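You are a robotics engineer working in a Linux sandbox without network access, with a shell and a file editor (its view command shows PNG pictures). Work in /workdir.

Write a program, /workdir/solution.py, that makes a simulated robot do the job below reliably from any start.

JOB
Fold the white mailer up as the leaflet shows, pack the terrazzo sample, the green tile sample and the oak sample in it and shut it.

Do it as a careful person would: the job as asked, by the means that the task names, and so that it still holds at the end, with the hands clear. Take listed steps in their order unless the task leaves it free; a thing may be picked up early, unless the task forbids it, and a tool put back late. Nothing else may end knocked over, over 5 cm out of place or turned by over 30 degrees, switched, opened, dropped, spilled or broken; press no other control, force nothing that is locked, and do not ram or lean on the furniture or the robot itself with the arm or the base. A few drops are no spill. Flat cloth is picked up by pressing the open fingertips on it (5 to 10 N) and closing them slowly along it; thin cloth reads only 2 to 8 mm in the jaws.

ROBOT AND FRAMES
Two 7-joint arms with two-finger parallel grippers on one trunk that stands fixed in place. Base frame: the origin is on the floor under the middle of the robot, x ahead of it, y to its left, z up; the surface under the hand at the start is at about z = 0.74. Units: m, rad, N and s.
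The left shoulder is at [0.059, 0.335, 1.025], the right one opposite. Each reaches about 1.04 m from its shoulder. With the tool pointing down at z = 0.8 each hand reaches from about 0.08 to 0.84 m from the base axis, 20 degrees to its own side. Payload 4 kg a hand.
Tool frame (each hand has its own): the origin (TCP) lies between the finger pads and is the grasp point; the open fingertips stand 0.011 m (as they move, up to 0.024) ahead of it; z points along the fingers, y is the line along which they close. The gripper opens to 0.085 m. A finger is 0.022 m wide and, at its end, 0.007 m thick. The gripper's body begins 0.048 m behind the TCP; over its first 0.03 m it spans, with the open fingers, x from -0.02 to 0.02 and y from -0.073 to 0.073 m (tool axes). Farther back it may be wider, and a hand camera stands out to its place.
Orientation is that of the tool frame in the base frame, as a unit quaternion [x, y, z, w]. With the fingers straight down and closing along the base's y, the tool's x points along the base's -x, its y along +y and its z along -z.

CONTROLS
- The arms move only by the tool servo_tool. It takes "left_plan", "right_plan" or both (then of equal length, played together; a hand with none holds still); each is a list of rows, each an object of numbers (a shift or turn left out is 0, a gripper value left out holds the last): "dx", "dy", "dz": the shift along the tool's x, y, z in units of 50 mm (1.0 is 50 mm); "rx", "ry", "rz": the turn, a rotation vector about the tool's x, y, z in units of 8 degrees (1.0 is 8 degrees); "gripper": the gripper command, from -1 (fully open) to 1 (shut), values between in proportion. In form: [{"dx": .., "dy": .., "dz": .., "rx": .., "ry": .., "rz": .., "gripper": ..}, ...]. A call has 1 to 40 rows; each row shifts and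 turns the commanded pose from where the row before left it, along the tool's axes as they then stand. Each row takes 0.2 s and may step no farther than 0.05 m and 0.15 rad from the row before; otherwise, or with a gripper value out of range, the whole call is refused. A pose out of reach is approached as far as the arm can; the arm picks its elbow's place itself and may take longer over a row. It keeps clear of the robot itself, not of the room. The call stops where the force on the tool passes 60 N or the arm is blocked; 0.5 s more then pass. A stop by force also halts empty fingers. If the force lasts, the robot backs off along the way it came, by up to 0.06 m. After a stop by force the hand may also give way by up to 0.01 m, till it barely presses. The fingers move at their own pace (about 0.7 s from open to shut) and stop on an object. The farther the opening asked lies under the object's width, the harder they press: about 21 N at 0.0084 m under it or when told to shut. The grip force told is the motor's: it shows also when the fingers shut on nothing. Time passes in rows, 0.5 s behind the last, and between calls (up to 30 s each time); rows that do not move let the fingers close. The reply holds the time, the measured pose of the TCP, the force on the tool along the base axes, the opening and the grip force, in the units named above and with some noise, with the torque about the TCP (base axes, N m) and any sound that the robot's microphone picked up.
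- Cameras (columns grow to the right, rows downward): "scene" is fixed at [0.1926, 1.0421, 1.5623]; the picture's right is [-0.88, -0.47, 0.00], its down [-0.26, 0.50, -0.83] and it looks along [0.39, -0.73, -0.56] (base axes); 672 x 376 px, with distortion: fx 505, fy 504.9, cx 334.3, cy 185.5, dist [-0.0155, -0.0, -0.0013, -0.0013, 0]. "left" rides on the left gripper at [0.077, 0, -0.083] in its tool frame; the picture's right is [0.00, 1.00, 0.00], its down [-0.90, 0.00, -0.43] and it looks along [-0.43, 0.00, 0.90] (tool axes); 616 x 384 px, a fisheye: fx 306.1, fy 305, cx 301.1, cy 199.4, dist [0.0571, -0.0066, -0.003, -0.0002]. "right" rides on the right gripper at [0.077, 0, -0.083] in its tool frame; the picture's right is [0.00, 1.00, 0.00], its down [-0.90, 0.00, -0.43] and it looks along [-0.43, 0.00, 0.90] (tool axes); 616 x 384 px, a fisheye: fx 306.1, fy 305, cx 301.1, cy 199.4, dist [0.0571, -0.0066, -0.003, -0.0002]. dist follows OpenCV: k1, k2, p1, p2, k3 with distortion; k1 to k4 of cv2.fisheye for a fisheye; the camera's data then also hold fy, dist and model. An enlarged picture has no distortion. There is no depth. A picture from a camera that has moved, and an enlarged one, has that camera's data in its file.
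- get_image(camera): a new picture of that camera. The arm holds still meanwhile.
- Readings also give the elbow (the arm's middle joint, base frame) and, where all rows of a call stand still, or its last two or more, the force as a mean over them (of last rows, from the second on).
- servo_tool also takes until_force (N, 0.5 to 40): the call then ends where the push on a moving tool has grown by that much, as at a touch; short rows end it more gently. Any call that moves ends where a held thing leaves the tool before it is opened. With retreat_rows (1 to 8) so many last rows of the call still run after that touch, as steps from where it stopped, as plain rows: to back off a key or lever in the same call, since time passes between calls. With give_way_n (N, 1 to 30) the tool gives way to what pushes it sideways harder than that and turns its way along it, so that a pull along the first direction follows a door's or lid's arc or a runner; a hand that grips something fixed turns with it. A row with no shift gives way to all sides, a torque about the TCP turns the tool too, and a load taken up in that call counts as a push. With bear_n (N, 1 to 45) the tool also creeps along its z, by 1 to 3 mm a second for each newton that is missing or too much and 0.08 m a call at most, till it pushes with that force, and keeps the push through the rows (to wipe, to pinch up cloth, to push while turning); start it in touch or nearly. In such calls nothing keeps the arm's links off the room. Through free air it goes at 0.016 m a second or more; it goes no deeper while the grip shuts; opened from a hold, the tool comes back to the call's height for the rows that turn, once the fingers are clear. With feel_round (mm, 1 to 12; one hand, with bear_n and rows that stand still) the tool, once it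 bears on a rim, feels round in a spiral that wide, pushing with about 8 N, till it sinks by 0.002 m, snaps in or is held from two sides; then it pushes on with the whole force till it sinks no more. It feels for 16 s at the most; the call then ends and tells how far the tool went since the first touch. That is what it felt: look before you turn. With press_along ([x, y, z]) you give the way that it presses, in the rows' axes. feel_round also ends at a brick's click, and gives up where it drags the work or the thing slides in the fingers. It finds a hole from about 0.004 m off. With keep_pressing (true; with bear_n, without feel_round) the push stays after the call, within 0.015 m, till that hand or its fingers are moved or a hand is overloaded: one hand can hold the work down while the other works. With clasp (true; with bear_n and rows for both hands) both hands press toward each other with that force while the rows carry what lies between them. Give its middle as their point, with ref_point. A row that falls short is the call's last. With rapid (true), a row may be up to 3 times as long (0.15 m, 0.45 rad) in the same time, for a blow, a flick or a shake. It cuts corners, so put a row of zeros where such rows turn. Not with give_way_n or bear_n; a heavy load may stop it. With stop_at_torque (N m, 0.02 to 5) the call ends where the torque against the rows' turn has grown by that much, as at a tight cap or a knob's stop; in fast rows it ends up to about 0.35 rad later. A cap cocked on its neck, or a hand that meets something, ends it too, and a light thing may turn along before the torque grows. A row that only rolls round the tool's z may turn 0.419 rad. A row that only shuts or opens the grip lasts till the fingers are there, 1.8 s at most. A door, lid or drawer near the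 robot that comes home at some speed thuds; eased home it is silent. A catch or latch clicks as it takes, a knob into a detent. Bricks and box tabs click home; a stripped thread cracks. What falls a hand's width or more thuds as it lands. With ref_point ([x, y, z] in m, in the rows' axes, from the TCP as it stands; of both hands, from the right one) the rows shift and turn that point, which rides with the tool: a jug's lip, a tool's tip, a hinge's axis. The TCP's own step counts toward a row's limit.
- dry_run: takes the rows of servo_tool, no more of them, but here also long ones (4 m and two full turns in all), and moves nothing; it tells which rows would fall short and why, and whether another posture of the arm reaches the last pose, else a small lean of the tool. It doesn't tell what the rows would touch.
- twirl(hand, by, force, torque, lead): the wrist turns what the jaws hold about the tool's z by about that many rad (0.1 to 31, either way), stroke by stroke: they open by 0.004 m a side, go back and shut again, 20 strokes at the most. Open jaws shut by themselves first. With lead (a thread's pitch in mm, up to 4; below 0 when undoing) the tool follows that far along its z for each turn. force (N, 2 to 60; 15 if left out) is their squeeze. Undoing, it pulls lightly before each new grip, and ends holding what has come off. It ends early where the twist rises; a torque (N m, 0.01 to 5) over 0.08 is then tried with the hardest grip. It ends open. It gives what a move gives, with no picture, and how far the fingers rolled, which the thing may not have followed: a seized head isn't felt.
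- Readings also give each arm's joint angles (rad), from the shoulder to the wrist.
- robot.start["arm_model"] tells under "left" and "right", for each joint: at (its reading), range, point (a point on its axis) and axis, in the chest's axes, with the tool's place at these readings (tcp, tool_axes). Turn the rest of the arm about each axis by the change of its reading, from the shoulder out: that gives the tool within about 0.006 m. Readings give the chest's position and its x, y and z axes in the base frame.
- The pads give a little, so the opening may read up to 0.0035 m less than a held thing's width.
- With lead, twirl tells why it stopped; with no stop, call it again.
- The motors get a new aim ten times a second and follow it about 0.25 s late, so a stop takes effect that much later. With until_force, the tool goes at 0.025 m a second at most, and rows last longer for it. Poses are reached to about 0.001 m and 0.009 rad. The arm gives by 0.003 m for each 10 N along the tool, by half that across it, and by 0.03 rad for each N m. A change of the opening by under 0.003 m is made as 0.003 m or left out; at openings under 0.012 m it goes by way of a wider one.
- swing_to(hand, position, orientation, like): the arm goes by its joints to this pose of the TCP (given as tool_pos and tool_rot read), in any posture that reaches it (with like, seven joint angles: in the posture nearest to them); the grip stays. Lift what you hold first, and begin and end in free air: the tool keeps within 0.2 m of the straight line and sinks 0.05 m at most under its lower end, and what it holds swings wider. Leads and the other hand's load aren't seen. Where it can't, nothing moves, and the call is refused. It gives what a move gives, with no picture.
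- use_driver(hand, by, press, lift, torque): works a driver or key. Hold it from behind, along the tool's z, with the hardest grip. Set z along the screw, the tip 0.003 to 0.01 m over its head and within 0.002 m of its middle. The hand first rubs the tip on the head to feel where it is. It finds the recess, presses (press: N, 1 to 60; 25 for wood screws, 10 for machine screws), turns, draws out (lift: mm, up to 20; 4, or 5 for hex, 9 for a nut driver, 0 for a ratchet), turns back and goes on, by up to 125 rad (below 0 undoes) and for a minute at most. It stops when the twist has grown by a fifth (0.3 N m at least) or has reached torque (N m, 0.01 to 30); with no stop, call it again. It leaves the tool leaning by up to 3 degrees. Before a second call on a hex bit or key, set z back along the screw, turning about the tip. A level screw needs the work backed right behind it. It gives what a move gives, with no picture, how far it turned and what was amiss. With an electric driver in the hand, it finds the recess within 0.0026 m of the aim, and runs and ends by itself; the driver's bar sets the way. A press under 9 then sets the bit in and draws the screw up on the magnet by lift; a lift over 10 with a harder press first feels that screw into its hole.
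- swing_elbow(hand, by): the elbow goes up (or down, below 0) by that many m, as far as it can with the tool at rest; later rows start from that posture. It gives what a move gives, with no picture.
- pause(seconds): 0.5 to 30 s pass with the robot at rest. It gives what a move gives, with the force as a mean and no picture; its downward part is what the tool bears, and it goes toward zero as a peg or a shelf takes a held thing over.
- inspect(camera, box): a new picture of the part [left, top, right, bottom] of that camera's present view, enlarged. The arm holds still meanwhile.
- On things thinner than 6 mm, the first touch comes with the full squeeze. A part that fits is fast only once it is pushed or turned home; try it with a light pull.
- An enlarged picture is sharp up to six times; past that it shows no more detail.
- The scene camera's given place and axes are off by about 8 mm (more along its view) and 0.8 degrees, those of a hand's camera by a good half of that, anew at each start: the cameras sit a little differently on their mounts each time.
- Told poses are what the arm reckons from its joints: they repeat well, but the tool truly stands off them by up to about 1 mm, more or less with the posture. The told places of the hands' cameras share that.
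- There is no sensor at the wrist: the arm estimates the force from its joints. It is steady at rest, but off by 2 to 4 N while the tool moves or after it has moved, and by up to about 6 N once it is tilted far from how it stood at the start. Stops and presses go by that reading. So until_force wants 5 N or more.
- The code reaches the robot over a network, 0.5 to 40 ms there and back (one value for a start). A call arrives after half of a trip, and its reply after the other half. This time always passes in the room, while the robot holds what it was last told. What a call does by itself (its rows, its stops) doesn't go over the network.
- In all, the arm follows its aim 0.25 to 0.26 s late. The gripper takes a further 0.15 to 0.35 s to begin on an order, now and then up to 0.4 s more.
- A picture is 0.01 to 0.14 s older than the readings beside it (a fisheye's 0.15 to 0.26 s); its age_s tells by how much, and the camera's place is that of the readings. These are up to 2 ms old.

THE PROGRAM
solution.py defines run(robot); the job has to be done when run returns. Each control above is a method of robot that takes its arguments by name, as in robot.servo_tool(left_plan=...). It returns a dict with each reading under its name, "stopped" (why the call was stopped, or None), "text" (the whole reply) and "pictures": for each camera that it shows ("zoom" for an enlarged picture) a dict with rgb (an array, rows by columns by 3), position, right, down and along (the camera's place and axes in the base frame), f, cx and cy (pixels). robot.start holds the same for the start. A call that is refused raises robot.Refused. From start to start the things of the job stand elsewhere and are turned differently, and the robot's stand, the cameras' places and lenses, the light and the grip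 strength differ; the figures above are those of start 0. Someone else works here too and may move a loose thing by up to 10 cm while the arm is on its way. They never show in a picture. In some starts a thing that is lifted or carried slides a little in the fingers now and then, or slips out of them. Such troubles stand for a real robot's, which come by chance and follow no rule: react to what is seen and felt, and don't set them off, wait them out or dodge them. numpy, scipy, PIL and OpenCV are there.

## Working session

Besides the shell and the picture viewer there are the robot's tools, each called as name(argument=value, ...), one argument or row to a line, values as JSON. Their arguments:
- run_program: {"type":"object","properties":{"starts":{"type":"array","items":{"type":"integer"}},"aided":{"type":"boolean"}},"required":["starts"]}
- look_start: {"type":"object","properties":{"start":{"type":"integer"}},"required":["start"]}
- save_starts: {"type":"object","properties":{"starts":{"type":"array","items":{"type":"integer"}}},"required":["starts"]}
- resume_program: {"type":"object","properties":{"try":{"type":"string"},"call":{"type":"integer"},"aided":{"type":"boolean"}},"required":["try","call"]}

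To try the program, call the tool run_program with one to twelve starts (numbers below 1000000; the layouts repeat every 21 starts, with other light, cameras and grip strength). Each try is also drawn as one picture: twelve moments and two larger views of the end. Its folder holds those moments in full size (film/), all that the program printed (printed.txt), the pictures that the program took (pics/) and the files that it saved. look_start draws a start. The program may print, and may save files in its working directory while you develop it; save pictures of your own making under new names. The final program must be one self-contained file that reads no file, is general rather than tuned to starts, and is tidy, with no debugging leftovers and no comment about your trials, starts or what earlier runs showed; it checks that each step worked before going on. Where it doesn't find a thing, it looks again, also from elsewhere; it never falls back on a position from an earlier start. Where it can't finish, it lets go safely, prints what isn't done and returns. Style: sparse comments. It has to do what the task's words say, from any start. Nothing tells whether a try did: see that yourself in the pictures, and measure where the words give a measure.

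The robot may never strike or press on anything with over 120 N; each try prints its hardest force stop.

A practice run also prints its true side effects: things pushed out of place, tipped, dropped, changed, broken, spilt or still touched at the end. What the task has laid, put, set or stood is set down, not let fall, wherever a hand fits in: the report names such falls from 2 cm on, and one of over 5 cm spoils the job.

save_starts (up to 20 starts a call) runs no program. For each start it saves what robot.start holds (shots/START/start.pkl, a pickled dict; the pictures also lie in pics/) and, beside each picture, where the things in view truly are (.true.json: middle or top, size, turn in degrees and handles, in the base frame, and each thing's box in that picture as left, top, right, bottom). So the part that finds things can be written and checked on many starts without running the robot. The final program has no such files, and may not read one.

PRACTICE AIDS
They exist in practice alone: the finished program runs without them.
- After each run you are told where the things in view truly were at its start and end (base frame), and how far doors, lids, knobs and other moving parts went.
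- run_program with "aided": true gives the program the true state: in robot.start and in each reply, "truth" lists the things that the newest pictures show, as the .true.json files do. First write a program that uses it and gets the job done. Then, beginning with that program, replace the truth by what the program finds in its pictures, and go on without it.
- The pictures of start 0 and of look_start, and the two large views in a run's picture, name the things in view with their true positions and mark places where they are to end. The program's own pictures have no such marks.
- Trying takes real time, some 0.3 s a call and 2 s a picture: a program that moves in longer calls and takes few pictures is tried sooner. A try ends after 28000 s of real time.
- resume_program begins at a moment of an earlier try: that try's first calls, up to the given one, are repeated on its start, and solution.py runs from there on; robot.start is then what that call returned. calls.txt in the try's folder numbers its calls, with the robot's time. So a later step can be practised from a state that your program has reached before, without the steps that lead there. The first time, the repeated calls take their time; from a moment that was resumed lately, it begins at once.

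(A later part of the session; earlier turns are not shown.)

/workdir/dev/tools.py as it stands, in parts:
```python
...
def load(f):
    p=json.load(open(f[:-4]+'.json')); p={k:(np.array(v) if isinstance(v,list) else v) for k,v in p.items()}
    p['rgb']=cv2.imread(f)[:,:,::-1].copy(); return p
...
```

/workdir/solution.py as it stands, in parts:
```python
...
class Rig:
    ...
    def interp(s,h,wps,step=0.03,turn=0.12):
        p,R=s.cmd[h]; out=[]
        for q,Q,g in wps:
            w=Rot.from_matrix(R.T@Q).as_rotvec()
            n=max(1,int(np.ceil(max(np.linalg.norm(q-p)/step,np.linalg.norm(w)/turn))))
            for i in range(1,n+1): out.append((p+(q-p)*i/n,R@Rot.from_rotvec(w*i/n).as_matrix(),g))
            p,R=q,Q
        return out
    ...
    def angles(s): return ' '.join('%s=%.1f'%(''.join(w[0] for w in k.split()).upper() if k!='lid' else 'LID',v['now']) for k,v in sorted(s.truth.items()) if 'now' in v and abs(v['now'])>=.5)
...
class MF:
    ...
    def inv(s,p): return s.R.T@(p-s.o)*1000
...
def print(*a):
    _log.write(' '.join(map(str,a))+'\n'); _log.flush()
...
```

View /workdir/tmp/a.png

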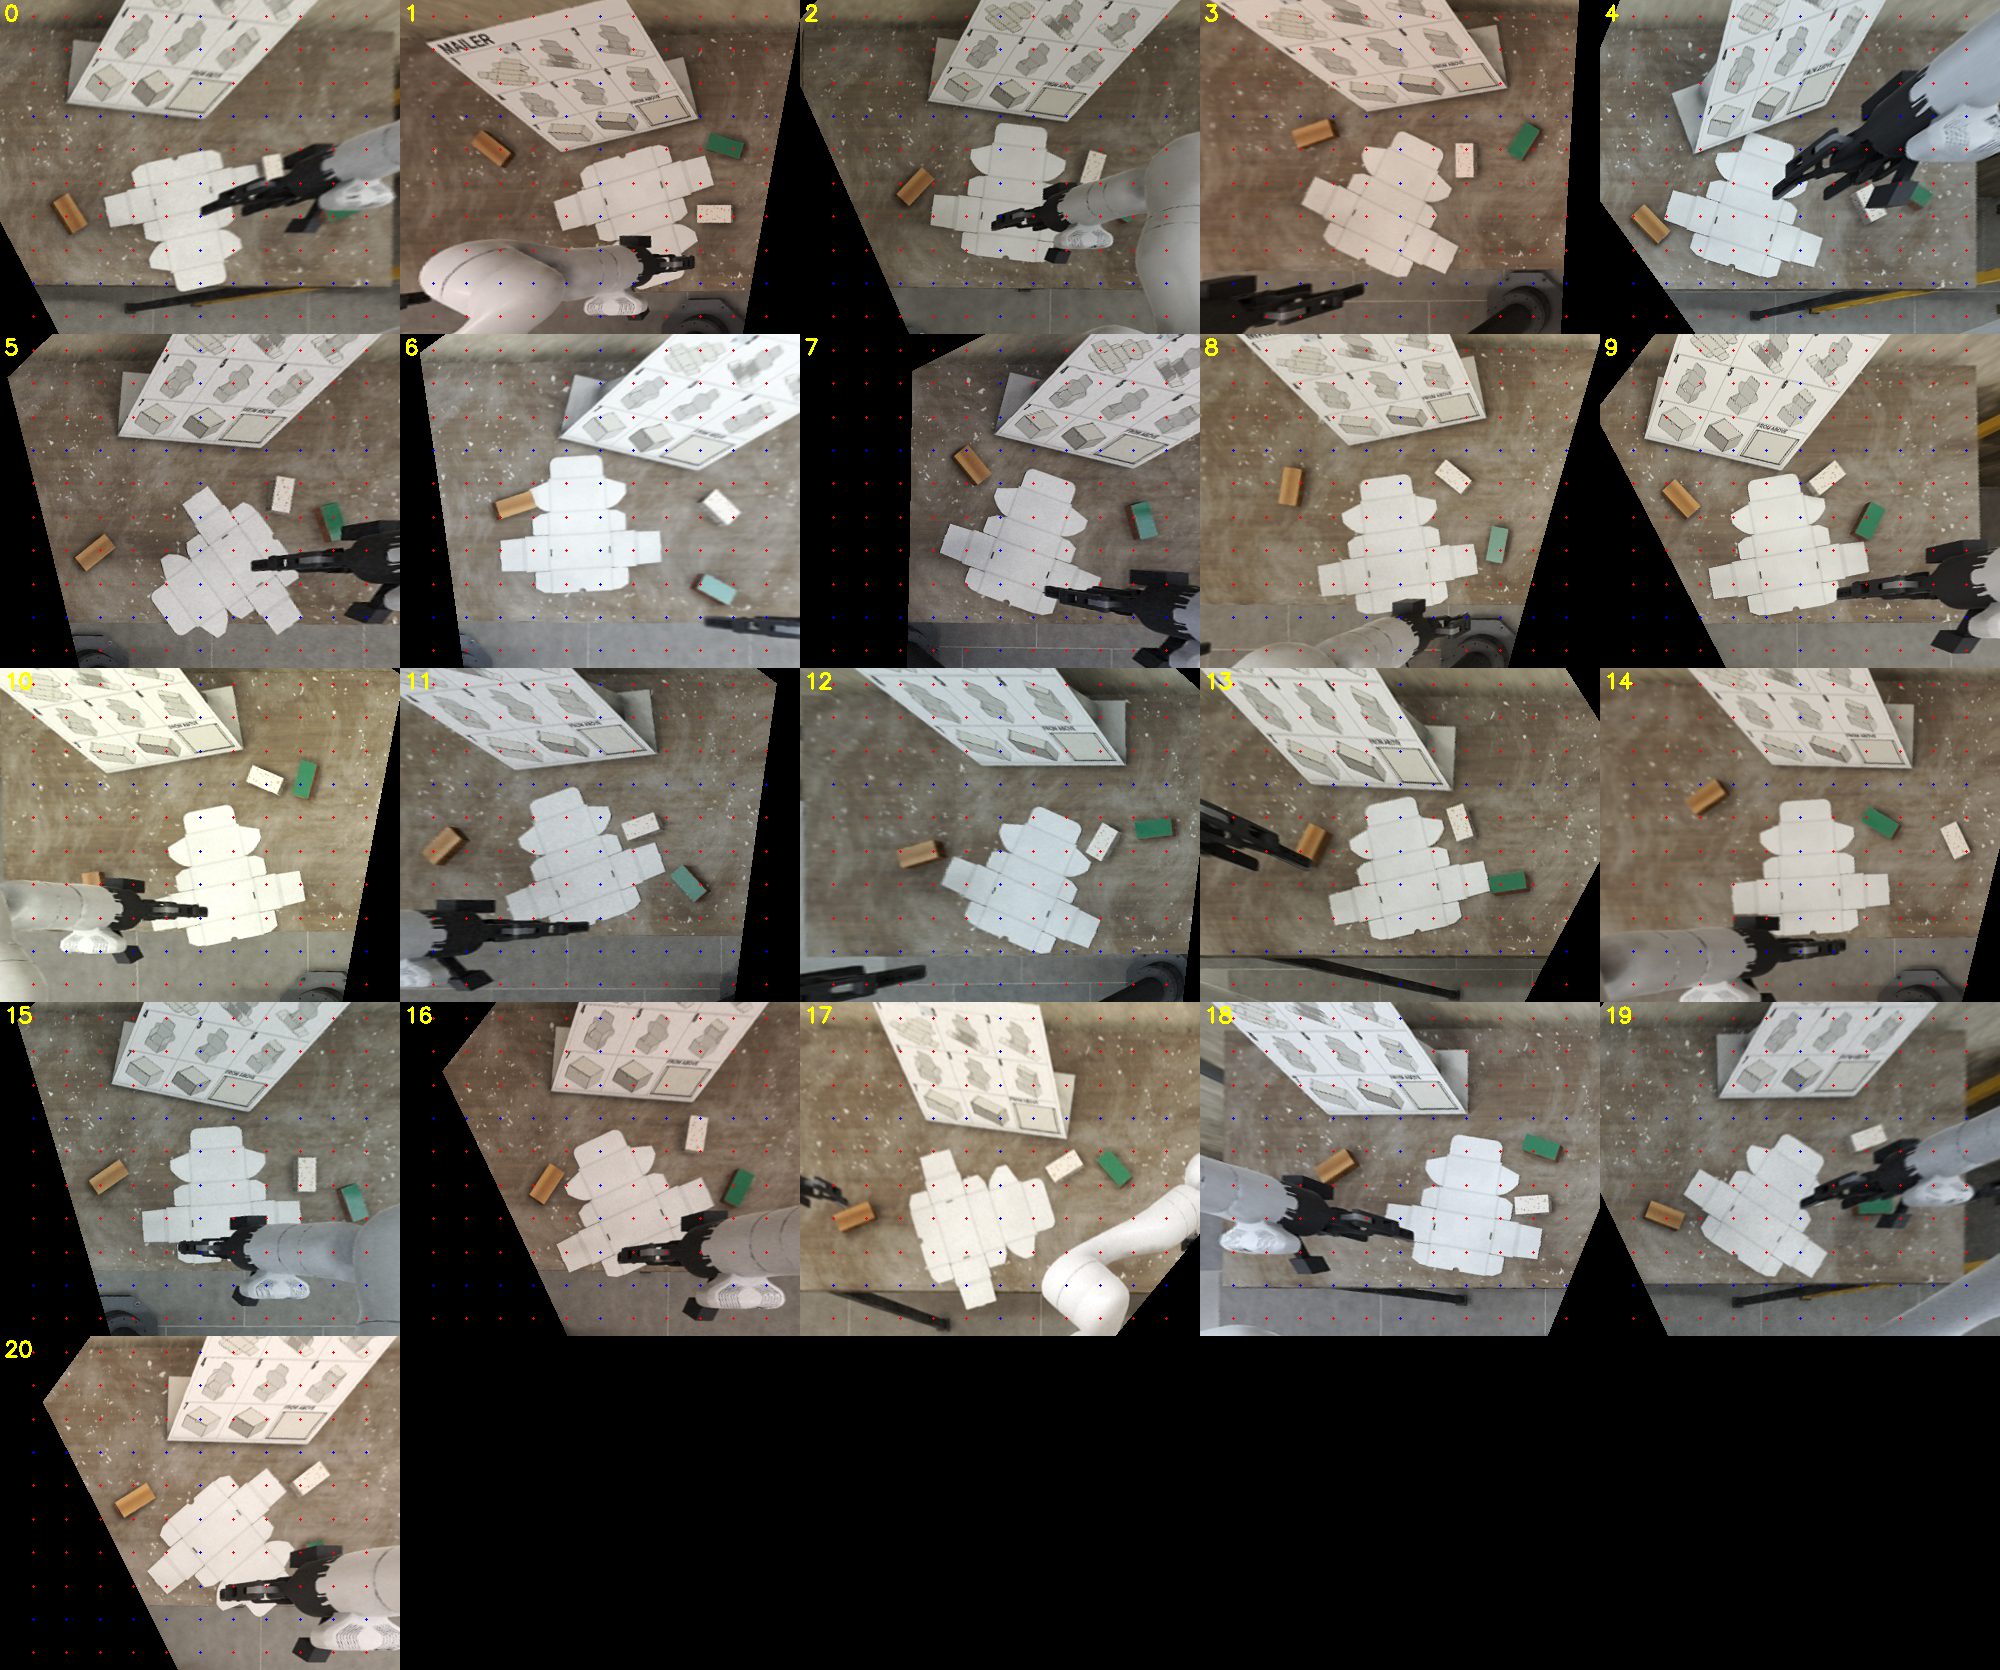

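```bash
cd /workdir
mkdir -p src; cat > src/a_core.py <<'E'
"""Folds a roll-end mailer, packs three samples in it and shuts it.

Lengths are in mm, angles in degrees. The mailer's frame has its origin on the table under the middle of the
base, X along the base and Y toward the lid. side = +1 is the right hand and the mailer's +X end.
"""
import cv2
import numpy as np
from scipy import ndimage
from scipy.spatial.transform import Rotation

EX, EY, EZ = np.eye(3)
HAND = {1: 'right', -1: 'left'}


class Trouble(Exception):
    pass


def vec(*v):
    return np.array(v, float)


def unit(v):
    return np.asarray(v, float) / np.linalg.norm(v)


def sin(a):
    return np.sin(np.radians(a))


def cos(a):
    return np.cos(np.radians(a))


def wrap(a, period=360):
    return (a + period / 2) % period - period / 2


def turn(axis, angle):
    return Rotation.from_rotvec(unit(axis) * np.radians(angle)).as_matrix()


def axes(z, x):
    z = unit(z)
    x = unit(np.asarray(x, float) - z * np.dot(x, z))
    return np.column_stack([x, np.cross(z, x), z])


def reach(opening):
    """How far the fingertips stand ahead of the TCP."""
    return 24 + 57.2 * (np.sqrt(1 - ((opening / 2 - 5.5) / 57.2) ** 2) - 0.9954)


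class Pose:
    """A pose of the TCP with the opening of the fingers."""

    def __init__(self, p, R, opening):
        self.p, self.R, self.opening = np.asarray(p, float), R, opening

    def shifted(self, *d):
        return Pose(self.p + vec(*d), self.R, self.opening)

    def backed(self, distance):
        return self.shifted(*(-distance * self.R[:, 2]))

    def opened(self, opening):
        return Pose(self.p, self.R, opening)

    def mirrored(self, side):
        if side > 0:
            return self
        return Pose(self.p * (-1, 1, 1), np.diag([-1, 1, 1]) @ self.R @ np.diag([1, -1, 1]), self.opening)

    def tip(self):
        return self.p + self.R[:, 2] * reach(self.opening)


def tip_at(point, R, opening=0, finger=0):
    """The pose that puts the middle of the fingertips (or the inner edge of finger +-1) at a point."""
    return Pose(np.asarray(point, float) - R @ vec(0, finger * opening / 2, reach(opening)), R, opening)


class Place:
    """A frame that lies on the table."""

    def __init__(self, x, y, yaw, z):
        self.x, self.y, self.yaw, self.z = x, y, yaw, z
        self.o, self.R = vec(x, y, z), turn(EZ, yaw)

    def world(self, points):
        return np.asarray(points, float) @ self.R.T + self.o

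    def local(self, points):
        return (np.asarray(points, float) - self.o) @ self.R

    def __call__(self, pose):
        return Pose(self.world(pose.p), self.R @ pose.R, pose.opening)


# ---------------------------------------------------------------- the blank

CARD = 3.0
WALL_Y, SIDE_X, WALL_H = 51.6, 93.3, 68.7


def both_sides(half):
    return half + [(-x, y) for x, y in half[::-1]]


def make_panels():
    """name: (parent, a point of the crease, the way from the crease into the panel, outline), all laid flat."""
    ear = [(90, 53.7), (133.5, 54), (137.5, 58), (137.5, 102), (112, 116.5), (90, 118)]
    wing = [(82, 123), (91, 124), (100, 127), (112, 134), (123, 143), (133, 154), (141.5, 165), (141.5, 192.5),
            (82, 213)]
    tuck = [(77.5, 220.1), (77.5, 260.5), (75.8, 269), (71, 276), (64, 280.8), (55.5, 282.5)]
    panels = {
        'base': (None, None, None, both_sides([(93.3, -51.6), (93.3, 51.6)])),
        'front': ('base', (0, -51.6), (0, -1), both_sides([(90, -120.3), (90, -51.6)])),
        'back': ('base', (0, 51.6), (0, 1), both_sides([(90, 51.6), (90, 120.3)])),
        'lid': ('back', (0, 120.3), (0, 1), both_sides([(82, 120.3), (82, 220.1)])),
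        'tuck': ('lid', (0, 220.1), (0, 1), both_sides(tuck)),
    }
    for s in (1, -1):
        for name, parent, x, outline in (
                ('front ear', 'front', 90, [(x, -y) for x, y in ear]),
                ('back ear', 'back', 90, ear),
                ('wing', 'lid', 82, wing),
                ('outer', 'base', 93.3, [(93.3, -52), (162.3, -52), (162.3, 52), (93.3, 52)]),
                ('top', ('outer', s), 162.3, [(162.3, -48.3), (169.1, -48), (169.1, 48), (162.3, 48.3)]),
                ('inner', ('top', s), 169.1, [(169.1, -48), (236.5, -45), (236.5, 45), (169.1, 48)])):
            panels[name, s] = (parent, (s * x, 0), (s, 0), [(s * u, v) for u, v in outline])
    return panels


PANELS = make_panels()


def fold(angles):
    """The rotation and shift that take each flat panel to its folded place."""
    frames = {'base': (np.eye(3), np.zeros(3))}
    for name, (parent, crease, way, _) in PANELS.items():
        if parent:
            R, t = frames[parent]
            angle = angles.get(name, 0)
            if angle:
                Q, c = turn((way[1], -way[0], 0), angle), vec(*crease, CARD / 2)
                R, t = R @ Q, t + R @ (c - Q @ c)
            frames[name] = R, t
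    return frames


def on_panel(name, angles, x, y, z=0.0):
    """Where a point of the flat blank goes; z = 0 is the outer face."""
    R, t = fold(angles)[name]
    return R @ vec(x, y, z) + t
E
cat > dev/chk.py <<'E'
# offline clearance + reach checker
import sys, pickle, glob, numpy as np, cv2
src=''.join(open(f).read()+'\n' for f in sorted(glob.glob('/workdir/src/*.py')))
exec(src)
np.set_printoptions(precision=1,suppress=True,linewidth=200)
AM=pickle.load(open('/workdir/shots/0/start.pkl','rb'))['arm_model']
def fk(h,q):
    m=AM[h]; R=np.eye(3); t=vec(0,0,1025); P=[];W=[]
    for a,p,w,x in zip(m['at'],m['point'],m['axis'],q):
        p=vec(*p)*1000; P.append(R@p+t); W.append(R@unit(w)); Q=turn(w,np.degrees(x-a)); t=t+R@(p-Q@p); R=R@Q
    return R@vec(*m['tcp'])*1000+t,R@np.array(m['tool_axes']).T,np.array(P),np.array(W)
def ik(h,pose,q):
    m=AM[h]; lo,hi=np.array(m['range']).T; q=np.array(q,float); q0=np.array(m['at'])
    for it in range(300):
        p,R,P,W=fk(h,q); e=np.r_[(pose.p-p)/300,Rotation.from_matrix(pose.R@R.T).as_rotvec()]
        J=np.r_[np.cross(W,p-P).T/300,W.T]; Ji=J.T@np.linalg.inv(J@J.T+1e-3*np.eye(6))
        pref=-.03*(q-q0)*np.array([0,0,1,0,0,0,0])-1.0*(np.maximum(q-(hi-.2),0)+np.minimum(q-(lo+.2),0))*np.array([1,1,1,0,1,1,1])
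        d=Ji@e+(np.eye(7)-np.linalg.pinv(J)@J)@pref*(it<200); d*=min(1,.15/max(abs(d).max(),1e-9))
        q=np.clip(q+d,lo,hi)
        if np.linalg.norm(e)<1e-3 and abs(d).max()<2e-3: break
    return q,np.linalg.norm(e)*300
def boxpts(c,half,R=np.eye(3),d=3):
    g=[np.linspace(-h,h,max(2,int(2*h/d)+1)) for h in half]; X=np.stack(np.meshgrid(*g),-1).reshape(-1,3)
    X=X[(np.abs(np.abs(X)-half)<1e-6).any(1)]; return X@R.T+c
def link(a,b,r,hx):
    a=vec(0,*a);b=vec(0,*b); return boxpts((a+b)/2,vec(hx,r,np.linalg.norm(b-a)/2+r*.6),axes(b-a,EX))
_c={}
def gripper(w):
    w=round(w)
    if w in _c: return _c[w]
    z=reach(w); h=w/2; P={}
    a=np.arcsin((h-5.5)/57.2); kn=(np.interp(w,[0,25,51,85],[57,61,63,65]),np.interp(w,[0,25,51,85],[-68,-74,-82,-93]))
    for s in (1,-1):
        P['pad%+d'%s]=boxpts(vec(0,s*(h+3.2),z-18.7),vec(11,3.2,18.7),d=1.6)
        P['bk%+d'%s]=boxpts(vec(0,s*(h+9.7),z-24),vec(7.5,3.2,17.5),d=2)
        m=lambda y,zz:(s*y,zz)
        P['knk%+d'%s]=np.r_[link(m(h+8,z-45),m(h+24,z-52),6,14),link(m(h+24,z-52),m(*kn),6,8),link(m(h+7.7,z-46),m(13.2,-83),6,18),link(m(*kn),m(30,-90),6,6)]
    t=np.linspace(0,6.28,50); cyl=lambda r,z0,z1:np.concatenate([np.c_[r*np.cos(t),r*np.sin(t),t*0+zz] for zz in np.arange(z0,z1+1,6)])
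    P['body']=np.r_[boxpts(vec(0,0,-76),vec(12,17,27)),boxpts(vec(0,0,-88),vec(12,43,15)),cyl(37.5,-165,-103),cyl(46,-340,-165)]
    P['box']=boxpts(vec(-45,0,-107),vec(12,17,21))
    P['cam']=np.r_[boxpts(vec(83,0,-100),vec(14,14,14),turn(EY,-25.5)),boxpts(vec(55,0,-115),vec(20,8,5),turn(EY,-25.5)),boxpts(vec(60,0,-156),vec(21,45,20),d=5)]
    _c[w]=P; return P
def slab(P,poly):
    poly=np.array(poly,float); a=poly; b=np.roll(poly,-1,0); e=b-a
    q=P[:,None,:2]-a; t=np.clip((q*e).sum(2)/(e*e).sum(1),0,1); d=np.linalg.norm(q-t[...,None]*e,axis=2).min(1)
    cr=e[:,0]*q[...,1]-e[:,1]*q[...,0]; ins=(cr>=0).all(1)|(cr<=0).all(1); d=np.where(ins,-d,d); dz=np.abs(P[:,2]-1.5)-1.5
    return np.where((d<0)&(dz<0),np.maximum(d,dz),np.hypot(np.maximum(d,0),np.maximum(dz,0)))
from scipy.spatial import cKDTree
Q={h:AM[h]['at'] for h in AM}
def nm(n): return n if isinstance(n,str) else n[0].replace(' ','')+'RL'[n[1]<0]
def check(tag,angles,poses,M=Place(530,0,-90,740),lim=6,extra={}):
    F=fold(angles); out=[]; cl={}
    for s,pose in poses.items():
        h=HAND[s]; q,e=ik(h,M(pose),Q[h]); Q[h]=q; _,_,P,_=fk(h,q)
        out.append('%s[j4 %d j6 %d j7 %d%s]'%(h[0],*np.degrees(q[[3,5,6]]),' MISS %d'%e if e>1 else ''))
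        G={k:v@pose.R.T+pose.p for k,v in gripper(pose.opening).items()}
        arm=np.concatenate([np.linspace(P[i],P[j],12) for i,j in((3,5),(1,3))]); cl[s]=(np.concatenate(list(G.values())),M.local(arm))
        for k,v in G.items():
            if v[:,2].min()<lim: out.append('%s/table %.0f'%(k,v[:,2].min()))
            for n,(R,t) in F.items():
                L=(v-t)@R
                if abs(R[2,2])>.999 and abs(t[2])<.1 and k[:3]!='pad' or np.abs(L[:,2]-1.5).min()>lim+2: continue
                L=L[np.abs(L[:,2]-1.5)<lim+2]; d=slab(L,PANELS[n][3]).min()
                if d<lim: out.append('%s/%s %.1f'%(k,nm(n),d))
            for n,(c,half) in extra.items():
                d=np.abs(v-c)-half; d=np.where((d<0).all(1),d.max(1),np.linalg.norm(np.maximum(d,0),axis=1)).min()
                if d<lim: out.append('%s/%s %.1f'%(k,n,d))
    if len(cl)==2:
        d=cKDTree(cl[1][0]).query(cl[-1][0])[0].min(); d2=min(cKDTree(cl[s][1]).query(cl[-s][0])[0].min()-46 for s in cl)
        out.append('hands %.0f arm %.0f'%(d,d2))
    print(tag,' '.join(out))
E
cat > dev/t1.py <<'E'
from chk import *
import chk
def hook(point,radial,R,finger,e,w=85):
    d=R[:,2]; y=R[:,1]*finger
    return tip_at(point+e*d if radial@y>0 else point-e*radial,R,w,finger)
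print('front, closed pusher thin side')
H=tip_at((-25,25,3),axes((.25,0,-1),(0,1,0)))
chk.Q['left']=ik('left',Place(530,0,-90,740)(tip_at((-25,25,100),axes((0,0,-1),(1,0,0)))),Q['left'])[0]
for lean,X in ((25,55),):
  R=axes((-.3,sin(lean),-cos(lean)),(-1,0,0))
  for th in (0,30,60,90,120,145):
    a={'front':th}; p=on_panel('front',a,X,-120.3); rad=vec(0,-cos(th),sin(th))
    check('th%d'%th,a,{1:hook(p,rad,R,-1,12,40),-1:H})
  R=axes((-.3,sin(lean),-cos(lean)),(0,-1,0))
  for th in (0,30,60,90,120,145):
    a={'front':th}; p=on_panel('front',a,X,-120.3); rad=vec(0,-cos(th),sin(th))
    check('th%d'%th,a,{1:tip_at((p+12*R[:,2] if th<65 else p-12*rad)+11*R[:,0],R),-1:H})
E
cd dev; python3 t1.py
```

```text
front, closed pusher thin side
th0 r[j4 133 j6 -37 j7 107] pad+1/table 4 pad+1/front 0.6 pad-1/table -16 pad-1/front 0.0 bk-1/table -12 l[j4 84 j6 38 j7 -34] pad+1/table 3 pad+1/base 0.0 pad-1/table 1 pad-1/base -1.4 hands 104 arm 202
th30 r[j4 131 j6 -30 j7 114] pad-1/front 0.0 l[j4 84 j6 38 j7 -34] pad+1/table 3 pad+1/base 0.0 pad-1/table 1 pad-1/base -1.4 hands 90 arm 180
th60 r[j4 127 j6 -24 j7 128] pad-1/front 0.0 l[j4 84 j6 38 j7 -34] pad+1/table 3 pad+1/base 0.0 pad-1/table 1 pad-1/base -1.4 hands 68 arm 151
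th90 r[j4 123 j6 -23 j7 141] pad-1/front -1.3 l[j4 84 j6 38 j7 -35] pad+1/table 3 pad+1/base 0.0 pad-1/table 1 pad-1/base -1.4 hands 47 arm 133
th120 r[j4 118 j6 -23 j7 149] pad-1/front -1.4 l[j4 84 j6 38 j7 -35] pad+1/table 3 pad+1/base 0.0 pad-1/table 1 pad-1/base -1.4 hands 39 arm 123
th145 r[j4 116 j6 -23 j7 150] pad-1/front -1.5 bk-1/front 5.1 l[j4 84 j6 38 j7 -35] pad+1/table 3 pad+1/base 0.0 knk+1/front 4.3 pad-1/table 1 pad-1/base -1.4 knk-1/front 1.6 hands 36 arm 123
th0 r[j4 137 j6 -35 j7 164] pad+1/table -19 pad+1/front -0.2 bk+1/table -10 pad-1/table -21 pad-1/front 0.4 bk-1/table -16 l[j4 84 j6 38 j7 -35] pad+1/table 3 pad+1/base 0.0 pad-1/table 1 pad-1/base -1.4 hands 136 arm 262
th30 r[j4 136 j6 -26 j7 164] pad+1/front -0.5 bk+1/front 1.8 pad-1/front 0.3 bk-1/front 4.4 l[j4 84 j6 39 j7 -35] pad+1/table 3 pad+1/base 0.0 pad-1/table 1 pad-1/base -1.4 hands 123 arm 239
th60 r[j4 132 j6 -16 j7 164] pad+1/front -0.7 bk+1/front 1.8 pad-1/front 0.1 bk-1/front 4.4 l[j4 84 j6 39 j7 -35] pad+1/table 3 pad+1/base 0.0 pad-1/table 1 pad-1/base -1.4 hands 100 arm 214
th90 r[j4 128 j6 -11 j7 164] pad+1/front 0.0 bk+1/front 5.8 pad-1/front 0.0 bk-1/front 5.8 l[j4 84 j6 39 j7 -35] pad+1/table 3 pad+1/base 0.0 pad-1/table 1 pad-1/base -1.4 hands 85 arm 196
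th120 r[j4 124 j6 -9 j7 163] pad+1/front 0.0 pad-1/front -1.0 bk-1/front 5.2 l[j4 84 j6 39 j7 -35] pad+1/table 3 pad+1/base 0.0 pad-1/table 1 pad-1/base -1.4 hands 64 arm 187
th145 r[j4 121 j6 -10 j7 163] pad+1/front -0.0 pad-1/front -1.4 bk-1/front 3.5 l[j4 84 j6 39 j7 -35] pad+1/table 3 pad+1/base 0.0 knk+1/front 4.3 pad-1/table 1 pad-1/base -1.4 knk-1/front 1.6 hands 51 arm 185
```

```bash
cd /workdir; ls; ls dev src runs
```

```text
__pycache__
dev
pics
runs
shots
solution.py
src
start0
tmp
dev:
chk.py
e1.py
e2.py
e3.py
e4.py
e5.py
e6.py
l
lib0.py
mk.sh
mont.py
t1.py
tools.py

runs:
003_start9
004_start9
005_start9
006_start9
007_start9
008_start9
009_start9
010_start9
011_start9
012_start9

src:
a_core.py
```

```bash
cd /workdir; cat src/a_core.py; cat dev/chk.py; cat dev/t1.py
```

```text
"""Folds a roll-end mailer, packs three samples in it and shuts it.

Lengths are in mm, angles in degrees. The mailer's frame has its origin on the table under the middle of the
base, X along the base and Y toward the lid. side = +1 is the right hand and the mailer's +X end.
"""
import cv2
import numpy as np
from scipy import ndimage
from scipy.spatial.transform import Rotation

EX, EY, EZ = np.eye(3)
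HAND = {1: 'right', -1: 'left'}


class Trouble(Exception):
    pass


def vec(*v):
    return np.array(v, float)


def unit(v):
    return np.asarray(v, float) / np.linalg.norm(v)


def sin(a):
    return np.sin(np.radians(a))


def cos(a):
    return np.cos(np.radians(a))


def wrap(a, period=360):
    return (a + period / 2) % period - period / 2


def turn(axis, angle):
    return Rotation.from_rotvec(unit(axis) * np.radians(angle)).as_matrix()


def axes(z, x):
    z = unit(z)
    x = unit(np.asarray(x, float) - z * np.dot(x, z))
    return np.column_stack([x, np.cross(z, x), z])


def reach(opening):
    """How far the fingertips stand ahead of the TCP."""
    return 24 + 57.2 * (np.sqrt(1 - ((opening / 2 - 5.5) / 57.2) ** 2) - 0.9954)


class Pose:
    """A pose of the TCP with the opening of the fingers."""

    def __init__(self, p, R, opening):
        self.p, self.R, self.opening = np.asarray(p, float), R, opening

    def shifted(self, *d):
        return Pose(self.p + vec(*d), self.R, self.opening)

    def backed(self, distance):
        return self.shifted(*(-distance * self.R[:, 2]))

    def opened(self, opening):
        return Pose(self.p, self.R, opening)

    def mirrored(self, side):
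        if side > 0:
            return self
        return Pose(self.p * (-1, 1, 1), np.diag([-1, 1, 1]) @ self.R @ np.diag([1, -1, 1]), self.opening)

    def tip(self):
        return self.p + self.R[:, 2] * reach(self.opening)


def tip_at(point, R, opening=0, finger=0):
    """The pose that puts the middle of the fingertips (or the inner edge of finger +-1) at a point."""
    return Pose(np.asarray(point, float) - R @ vec(0, finger * opening / 2, reach(opening)), R, opening)


class Place:
    """A frame that lies on the table."""

    def __init__(self, x, y, yaw, z):
        self.x, self.y, self.yaw, self.z = x, y, yaw, z
        self.o, self.R = vec(x, y, z), turn(EZ, yaw)

    def world(self, points):
        return np.asarray(points, float) @ self.R.T + self.o

    def local(self, points):
        return (np.asarray(points, float) - self.o) @ self.R

    def __call__(self, pose):
        return Pose(self.world(pose.p), self.R @ pose.R, pose.opening)


# ---------------------------------------------------------------- the blank

CARD = 3.0
WALL_Y, SIDE_X, WALL_H = 51.6, 93.3, 68.7


def both_sides(half):
    return half + [(-x, y) for x, y in half[::-1]]


def make_panels():
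    """name: (parent, a point of the crease, the way from the crease into the panel, outline), all laid flat."""
    ear = [(90, 53.7), (133.5, 54), (137.5, 58), (137.5, 102), (112, 116.5), (90, 118)]
    wing = [(82, 123), (91, 124), (100, 127), (112, 134), (123, 143), (133, 154), (141.5, 165), (141.5, 192.5),
            (82, 213)]
    tuck = [(77.5, 220.1), (77.5, 260.5), (75.8, 269), (71, 276), (64, 280.8), (55.5, 282.5)]
    panels = {
        'base': (None, None, None, both_sides([(93.3, -51.6), (93.3, 51.6)])),
        'front': ('base', (0, -51.6), (0, -1), both_sides([(90, -120.3), (90, -51.6)])),
        'back': ('base', (0, 51.6), (0, 1), both_sides([(90, 51.6), (90, 120.3)])),
        'lid': ('back', (0, 120.3), (0, 1), both_sides([(82, 120.3), (82, 220.1)])),
        'tuck': ('lid', (0, 220.1), (0, 1), both_sides(tuck)),
    }
    for s in (1, -1):
        for name, parent, x, outline in (
                ('front ear', 'front', 90, [(x, -y) for x, y in ear]),
                ('back ear', 'back', 90, ear),
                ('wing', 'lid', 82, wing),
                ('outer', 'base', 93.3, [(93.3, -52), (162.3, -52), (162.3, 52), (93.3, 52)]),
                ('top', ('outer', s), 162.3, [(162.3, -48.3), (169.1, -48), (169.1, 48), (162.3, 48.3)]),
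                ('inner', ('top', s), 169.1, [(169.1, -48), (236.5, -45), (236.5, 45), (169.1, 48)])):
            panels[name, s] = (parent, (s * x, 0), (s, 0), [(s * u, v) for u, v in outline])
    return panels


PANELS = make_panels()


def fold(angles):
    """The rotation and shift that take each flat panel to its folded place."""
    frames = {'base': (np.eye(3), np.zeros(3))}
    for name, (parent, crease, way, _) in PANELS.items():
        if parent:
            R, t = frames[parent]
            angle = angles.get(name, 0)
            if angle:
                Q, c = turn((way[1], -way[0], 0), angle), vec(*crease, CARD / 2)
                R, t = R @ Q, t + R @ (c - Q @ c)
            frames[name] = R, t
    return frames


def on_panel(name, angles, x, y, z=0.0):
    """Where a point of the flat blank goes; z = 0 is the outer face."""
    R, t = fold(angles)[name]
    return R @ vec(x, y, z) + t
# offline clearance + reach checker
import sys, pickle, glob, numpy as np, cv2
src=''.join(open(f).read()+'\n' for f in sorted(glob.glob('/workdir/src/*.py')))
exec(src)
np.set_printoptions(precision=1,suppress=True,linewidth=200)
AM=pickle.load(open('/workdir/shots/0/start.pkl','rb'))['arm_model']
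def fk(h,q):
    m=AM[h]; R=np.eye(3); t=vec(0,0,1025); P=[];W=[]
    for a,p,w,x in zip(m['at'],m['point'],m['axis'],q):
        p=vec(*p)*1000; P.append(R@p+t); W.append(R@unit(w)); Q=turn(w,np.degrees(x-a)); t=t+R@(p-Q@p); R=R@Q
    return R@vec(*m['tcp'])*1000+t,R@np.array(m['tool_axes']).T,np.array(P),np.array(W)
def ik(h,pose,q):
    m=AM[h]; lo,hi=np.array(m['range']).T; q=np.array(q,float); q0=np.array(m['at'])
    for it in range(300):
        p,R,P,W=fk(h,q); e=np.r_[(pose.p-p)/300,Rotation.from_matrix(pose.R@R.T).as_rotvec()]
        J=np.r_[np.cross(W,p-P).T/300,W.T]; Ji=J.T@np.linalg.inv(J@J.T+1e-3*np.eye(6))
        pref=-.03*(q-q0)*np.array([0,0,1,0,0,0,0])-1.0*(np.maximum(q-(hi-.2),0)+np.minimum(q-(lo+.2),0))*np.array([1,1,1,0,1,1,1])
        d=Ji@e+(np.eye(7)-np.linalg.pinv(J)@J)@pref*(it<200); d*=min(1,.15/max(abs(d).max(),1e-9))
        q=np.clip(q+d,lo,hi)
        if np.linalg.norm(e)<1e-3 and abs(d).max()<2e-3: break
    return q,np.linalg.norm(e)*300
def boxpts(c,half,R=np.eye(3),d=3):
    g=[np.linspace(-h,h,max(2,int(2*h/d)+1)) for h in half]; X=np.stack(np.meshgrid(*g),-1).reshape(-1,3)
    X=X[(np.abs(np.abs(X)-half)<1e-6).any(1)]; return X@R.T+c
def link(a,b,r,hx):
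    a=vec(0,*a);b=vec(0,*b); return boxpts((a+b)/2,vec(hx,r,np.linalg.norm(b-a)/2+r*.6),axes(b-a,EX))
_c={}
def gripper(w):
    w=round(w)
    if w in _c: return _c[w]
    z=reach(w); h=w/2; P={}
    a=np.arcsin((h-5.5)/57.2); kn=(np.interp(w,[0,25,51,85],[57,61,63,65]),np.interp(w,[0,25,51,85],[-68,-74,-82,-93]))
    for s in (1,-1):
        P['pad%+d'%s]=boxpts(vec(0,s*(h+3.2),z-18.7),vec(11,3.2,18.7),d=1.6)
        P['bk%+d'%s]=boxpts(vec(0,s*(h+9.7),z-24),vec(7.5,3.2,17.5),d=2)
        m=lambda y,zz:(s*y,zz)
        P['knk%+d'%s]=np.r_[link(m(h+8,z-45),m(h+24,z-52),6,14),link(m(h+24,z-52),m(*kn),6,8),link(m(h+7.7,z-46),m(13.2,-83),6,18),link(m(*kn),m(30,-90),6,6)]
    t=np.linspace(0,6.28,50); cyl=lambda r,z0,z1:np.concatenate([np.c_[r*np.cos(t),r*np.sin(t),t*0+zz] for zz in np.arange(z0,z1+1,6)])
    P['body']=np.r_[boxpts(vec(0,0,-76),vec(12,17,27)),boxpts(vec(0,0,-88),vec(12,43,15)),cyl(37.5,-165,-103),cyl(46,-340,-165)]
    P['box']=boxpts(vec(-45,0,-107),vec(12,17,21))
    P['cam']=np.r_[boxpts(vec(83,0,-100),vec(14,14,14),turn(EY,-25.5)),boxpts(vec(55,0,-115),vec(20,8,5),turn(EY,-25.5)),boxpts(vec(60,0,-156),vec(21,45,20),d=5)]
    _c[w]=P; return P
def slab(P,poly):
    poly=np.array(poly,float); a=poly; b=np.roll(poly,-1,0); e=b-a
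    q=P[:,None,:2]-a; t=np.clip((q*e).sum(2)/(e*e).sum(1),0,1); d=np.linalg.norm(q-t[...,None]*e,axis=2).min(1)
    cr=e[:,0]*q[...,1]-e[:,1]*q[...,0]; ins=(cr>=0).all(1)|(cr<=0).all(1); d=np.where(ins,-d,d); dz=np.abs(P[:,2]-1.5)-1.5
    return np.where((d<0)&(dz<0),np.maximum(d,dz),np.hypot(np.maximum(d,0),np.maximum(dz,0)))
from scipy.spatial import cKDTree
Q={h:AM[h]['at'] for h in AM}
def nm(n): return n if isinstance(n,str) else n[0].replace(' ','')+'RL'[n[1]<0]
def check(tag,angles,poses,M=Place(530,0,-90,740),lim=6,extra={}):
    F=fold(angles); out=[]; cl={}
    for s,pose in poses.items():
        h=HAND[s]; q,e=ik(h,M(pose),Q[h]); Q[h]=q; _,_,P,_=fk(h,q)
        out.append('%s[j4 %d j6 %d j7 %d%s]'%(h[0],*np.degrees(q[[3,5,6]]),' MISS %d'%e if e>1 else ''))
        G={k:v@pose.R.T+pose.p for k,v in gripper(pose.opening).items()}
        arm=np.concatenate([np.linspace(P[i],P[j],12) for i,j in((3,5),(1,3))]); cl[s]=(np.concatenate(list(G.values())),M.local(arm))
        for k,v in G.items():
            if v[:,2].min()<lim: out.append('%s/table %.0f'%(k,v[:,2].min()))
            for n,(R,t) in F.items():
                L=(v-t)@R
                if abs(R[2,2])>.999 and abs(t[2])<.1 and k[:3]!='pad' or np.abs(L[:,2]-1.5).min()>lim+2: continue
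                L=L[np.abs(L[:,2]-1.5)<lim+2]; d=slab(L,PANELS[n][3]).min()
                if d<lim: out.append('%s/%s %.1f'%(k,nm(n),d))
            for n,(c,half) in extra.items():
                d=np.abs(v-c)-half; d=np.where((d<0).all(1),d.max(1),np.linalg.norm(np.maximum(d,0),axis=1)).min()
                if d<lim: out.append('%s/%s %.1f'%(k,n,d))
    if len(cl)==2:
        d=cKDTree(cl[1][0]).query(cl[-1][0])[0].min(); d2=min(cKDTree(cl[s][1]).query(cl[-s][0])[0].min()-46 for s in cl)
        out.append('hands %.0f arm %.0f'%(d,d2))
    print(tag,' '.join(out))
from chk import *
import chk
def hook(point,radial,R,finger,e,w=85):
    d=R[:,2]; y=R[:,1]*finger
    return tip_at(point+e*d if radial@y>0 else point-e*radial,R,w,finger)
print('front, closed pusher thin side')
H=tip_at((-25,25,3),axes((.25,0,-1),(0,1,0)))
chk.Q['left']=ik('left',Place(530,0,-90,740)(tip_at((-25,25,100),axes((0,0,-1),(1,0,0)))),Q['left'])[0]
for lean,X in ((25,55),):
  R=axes((-.3,sin(lean),-cos(lean)),(-1,0,0))
  for th in (0,30,60,90,120,145):
    a={'front':th}; p=on_panel('front',a,X,-120.3); rad=vec(0,-cos(th),sin(th))
    check('th%d'%th,a,{1:hook(p,rad,R,-1,12,40),-1:H})
  R=axes((-.3,sin(lean),-cos(lean)),(0,-1,0))
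  for th in (0,30,60,90,120,145):
    a={'front':th}; p=on_panel('front',a,X,-120.3); rad=vec(0,-cos(th),sin(th))
    check('th%d'%th,a,{1:tip_at((p+12*R[:,2] if th<65 else p-12*rad)+11*R[:,0],R),-1:H})
```

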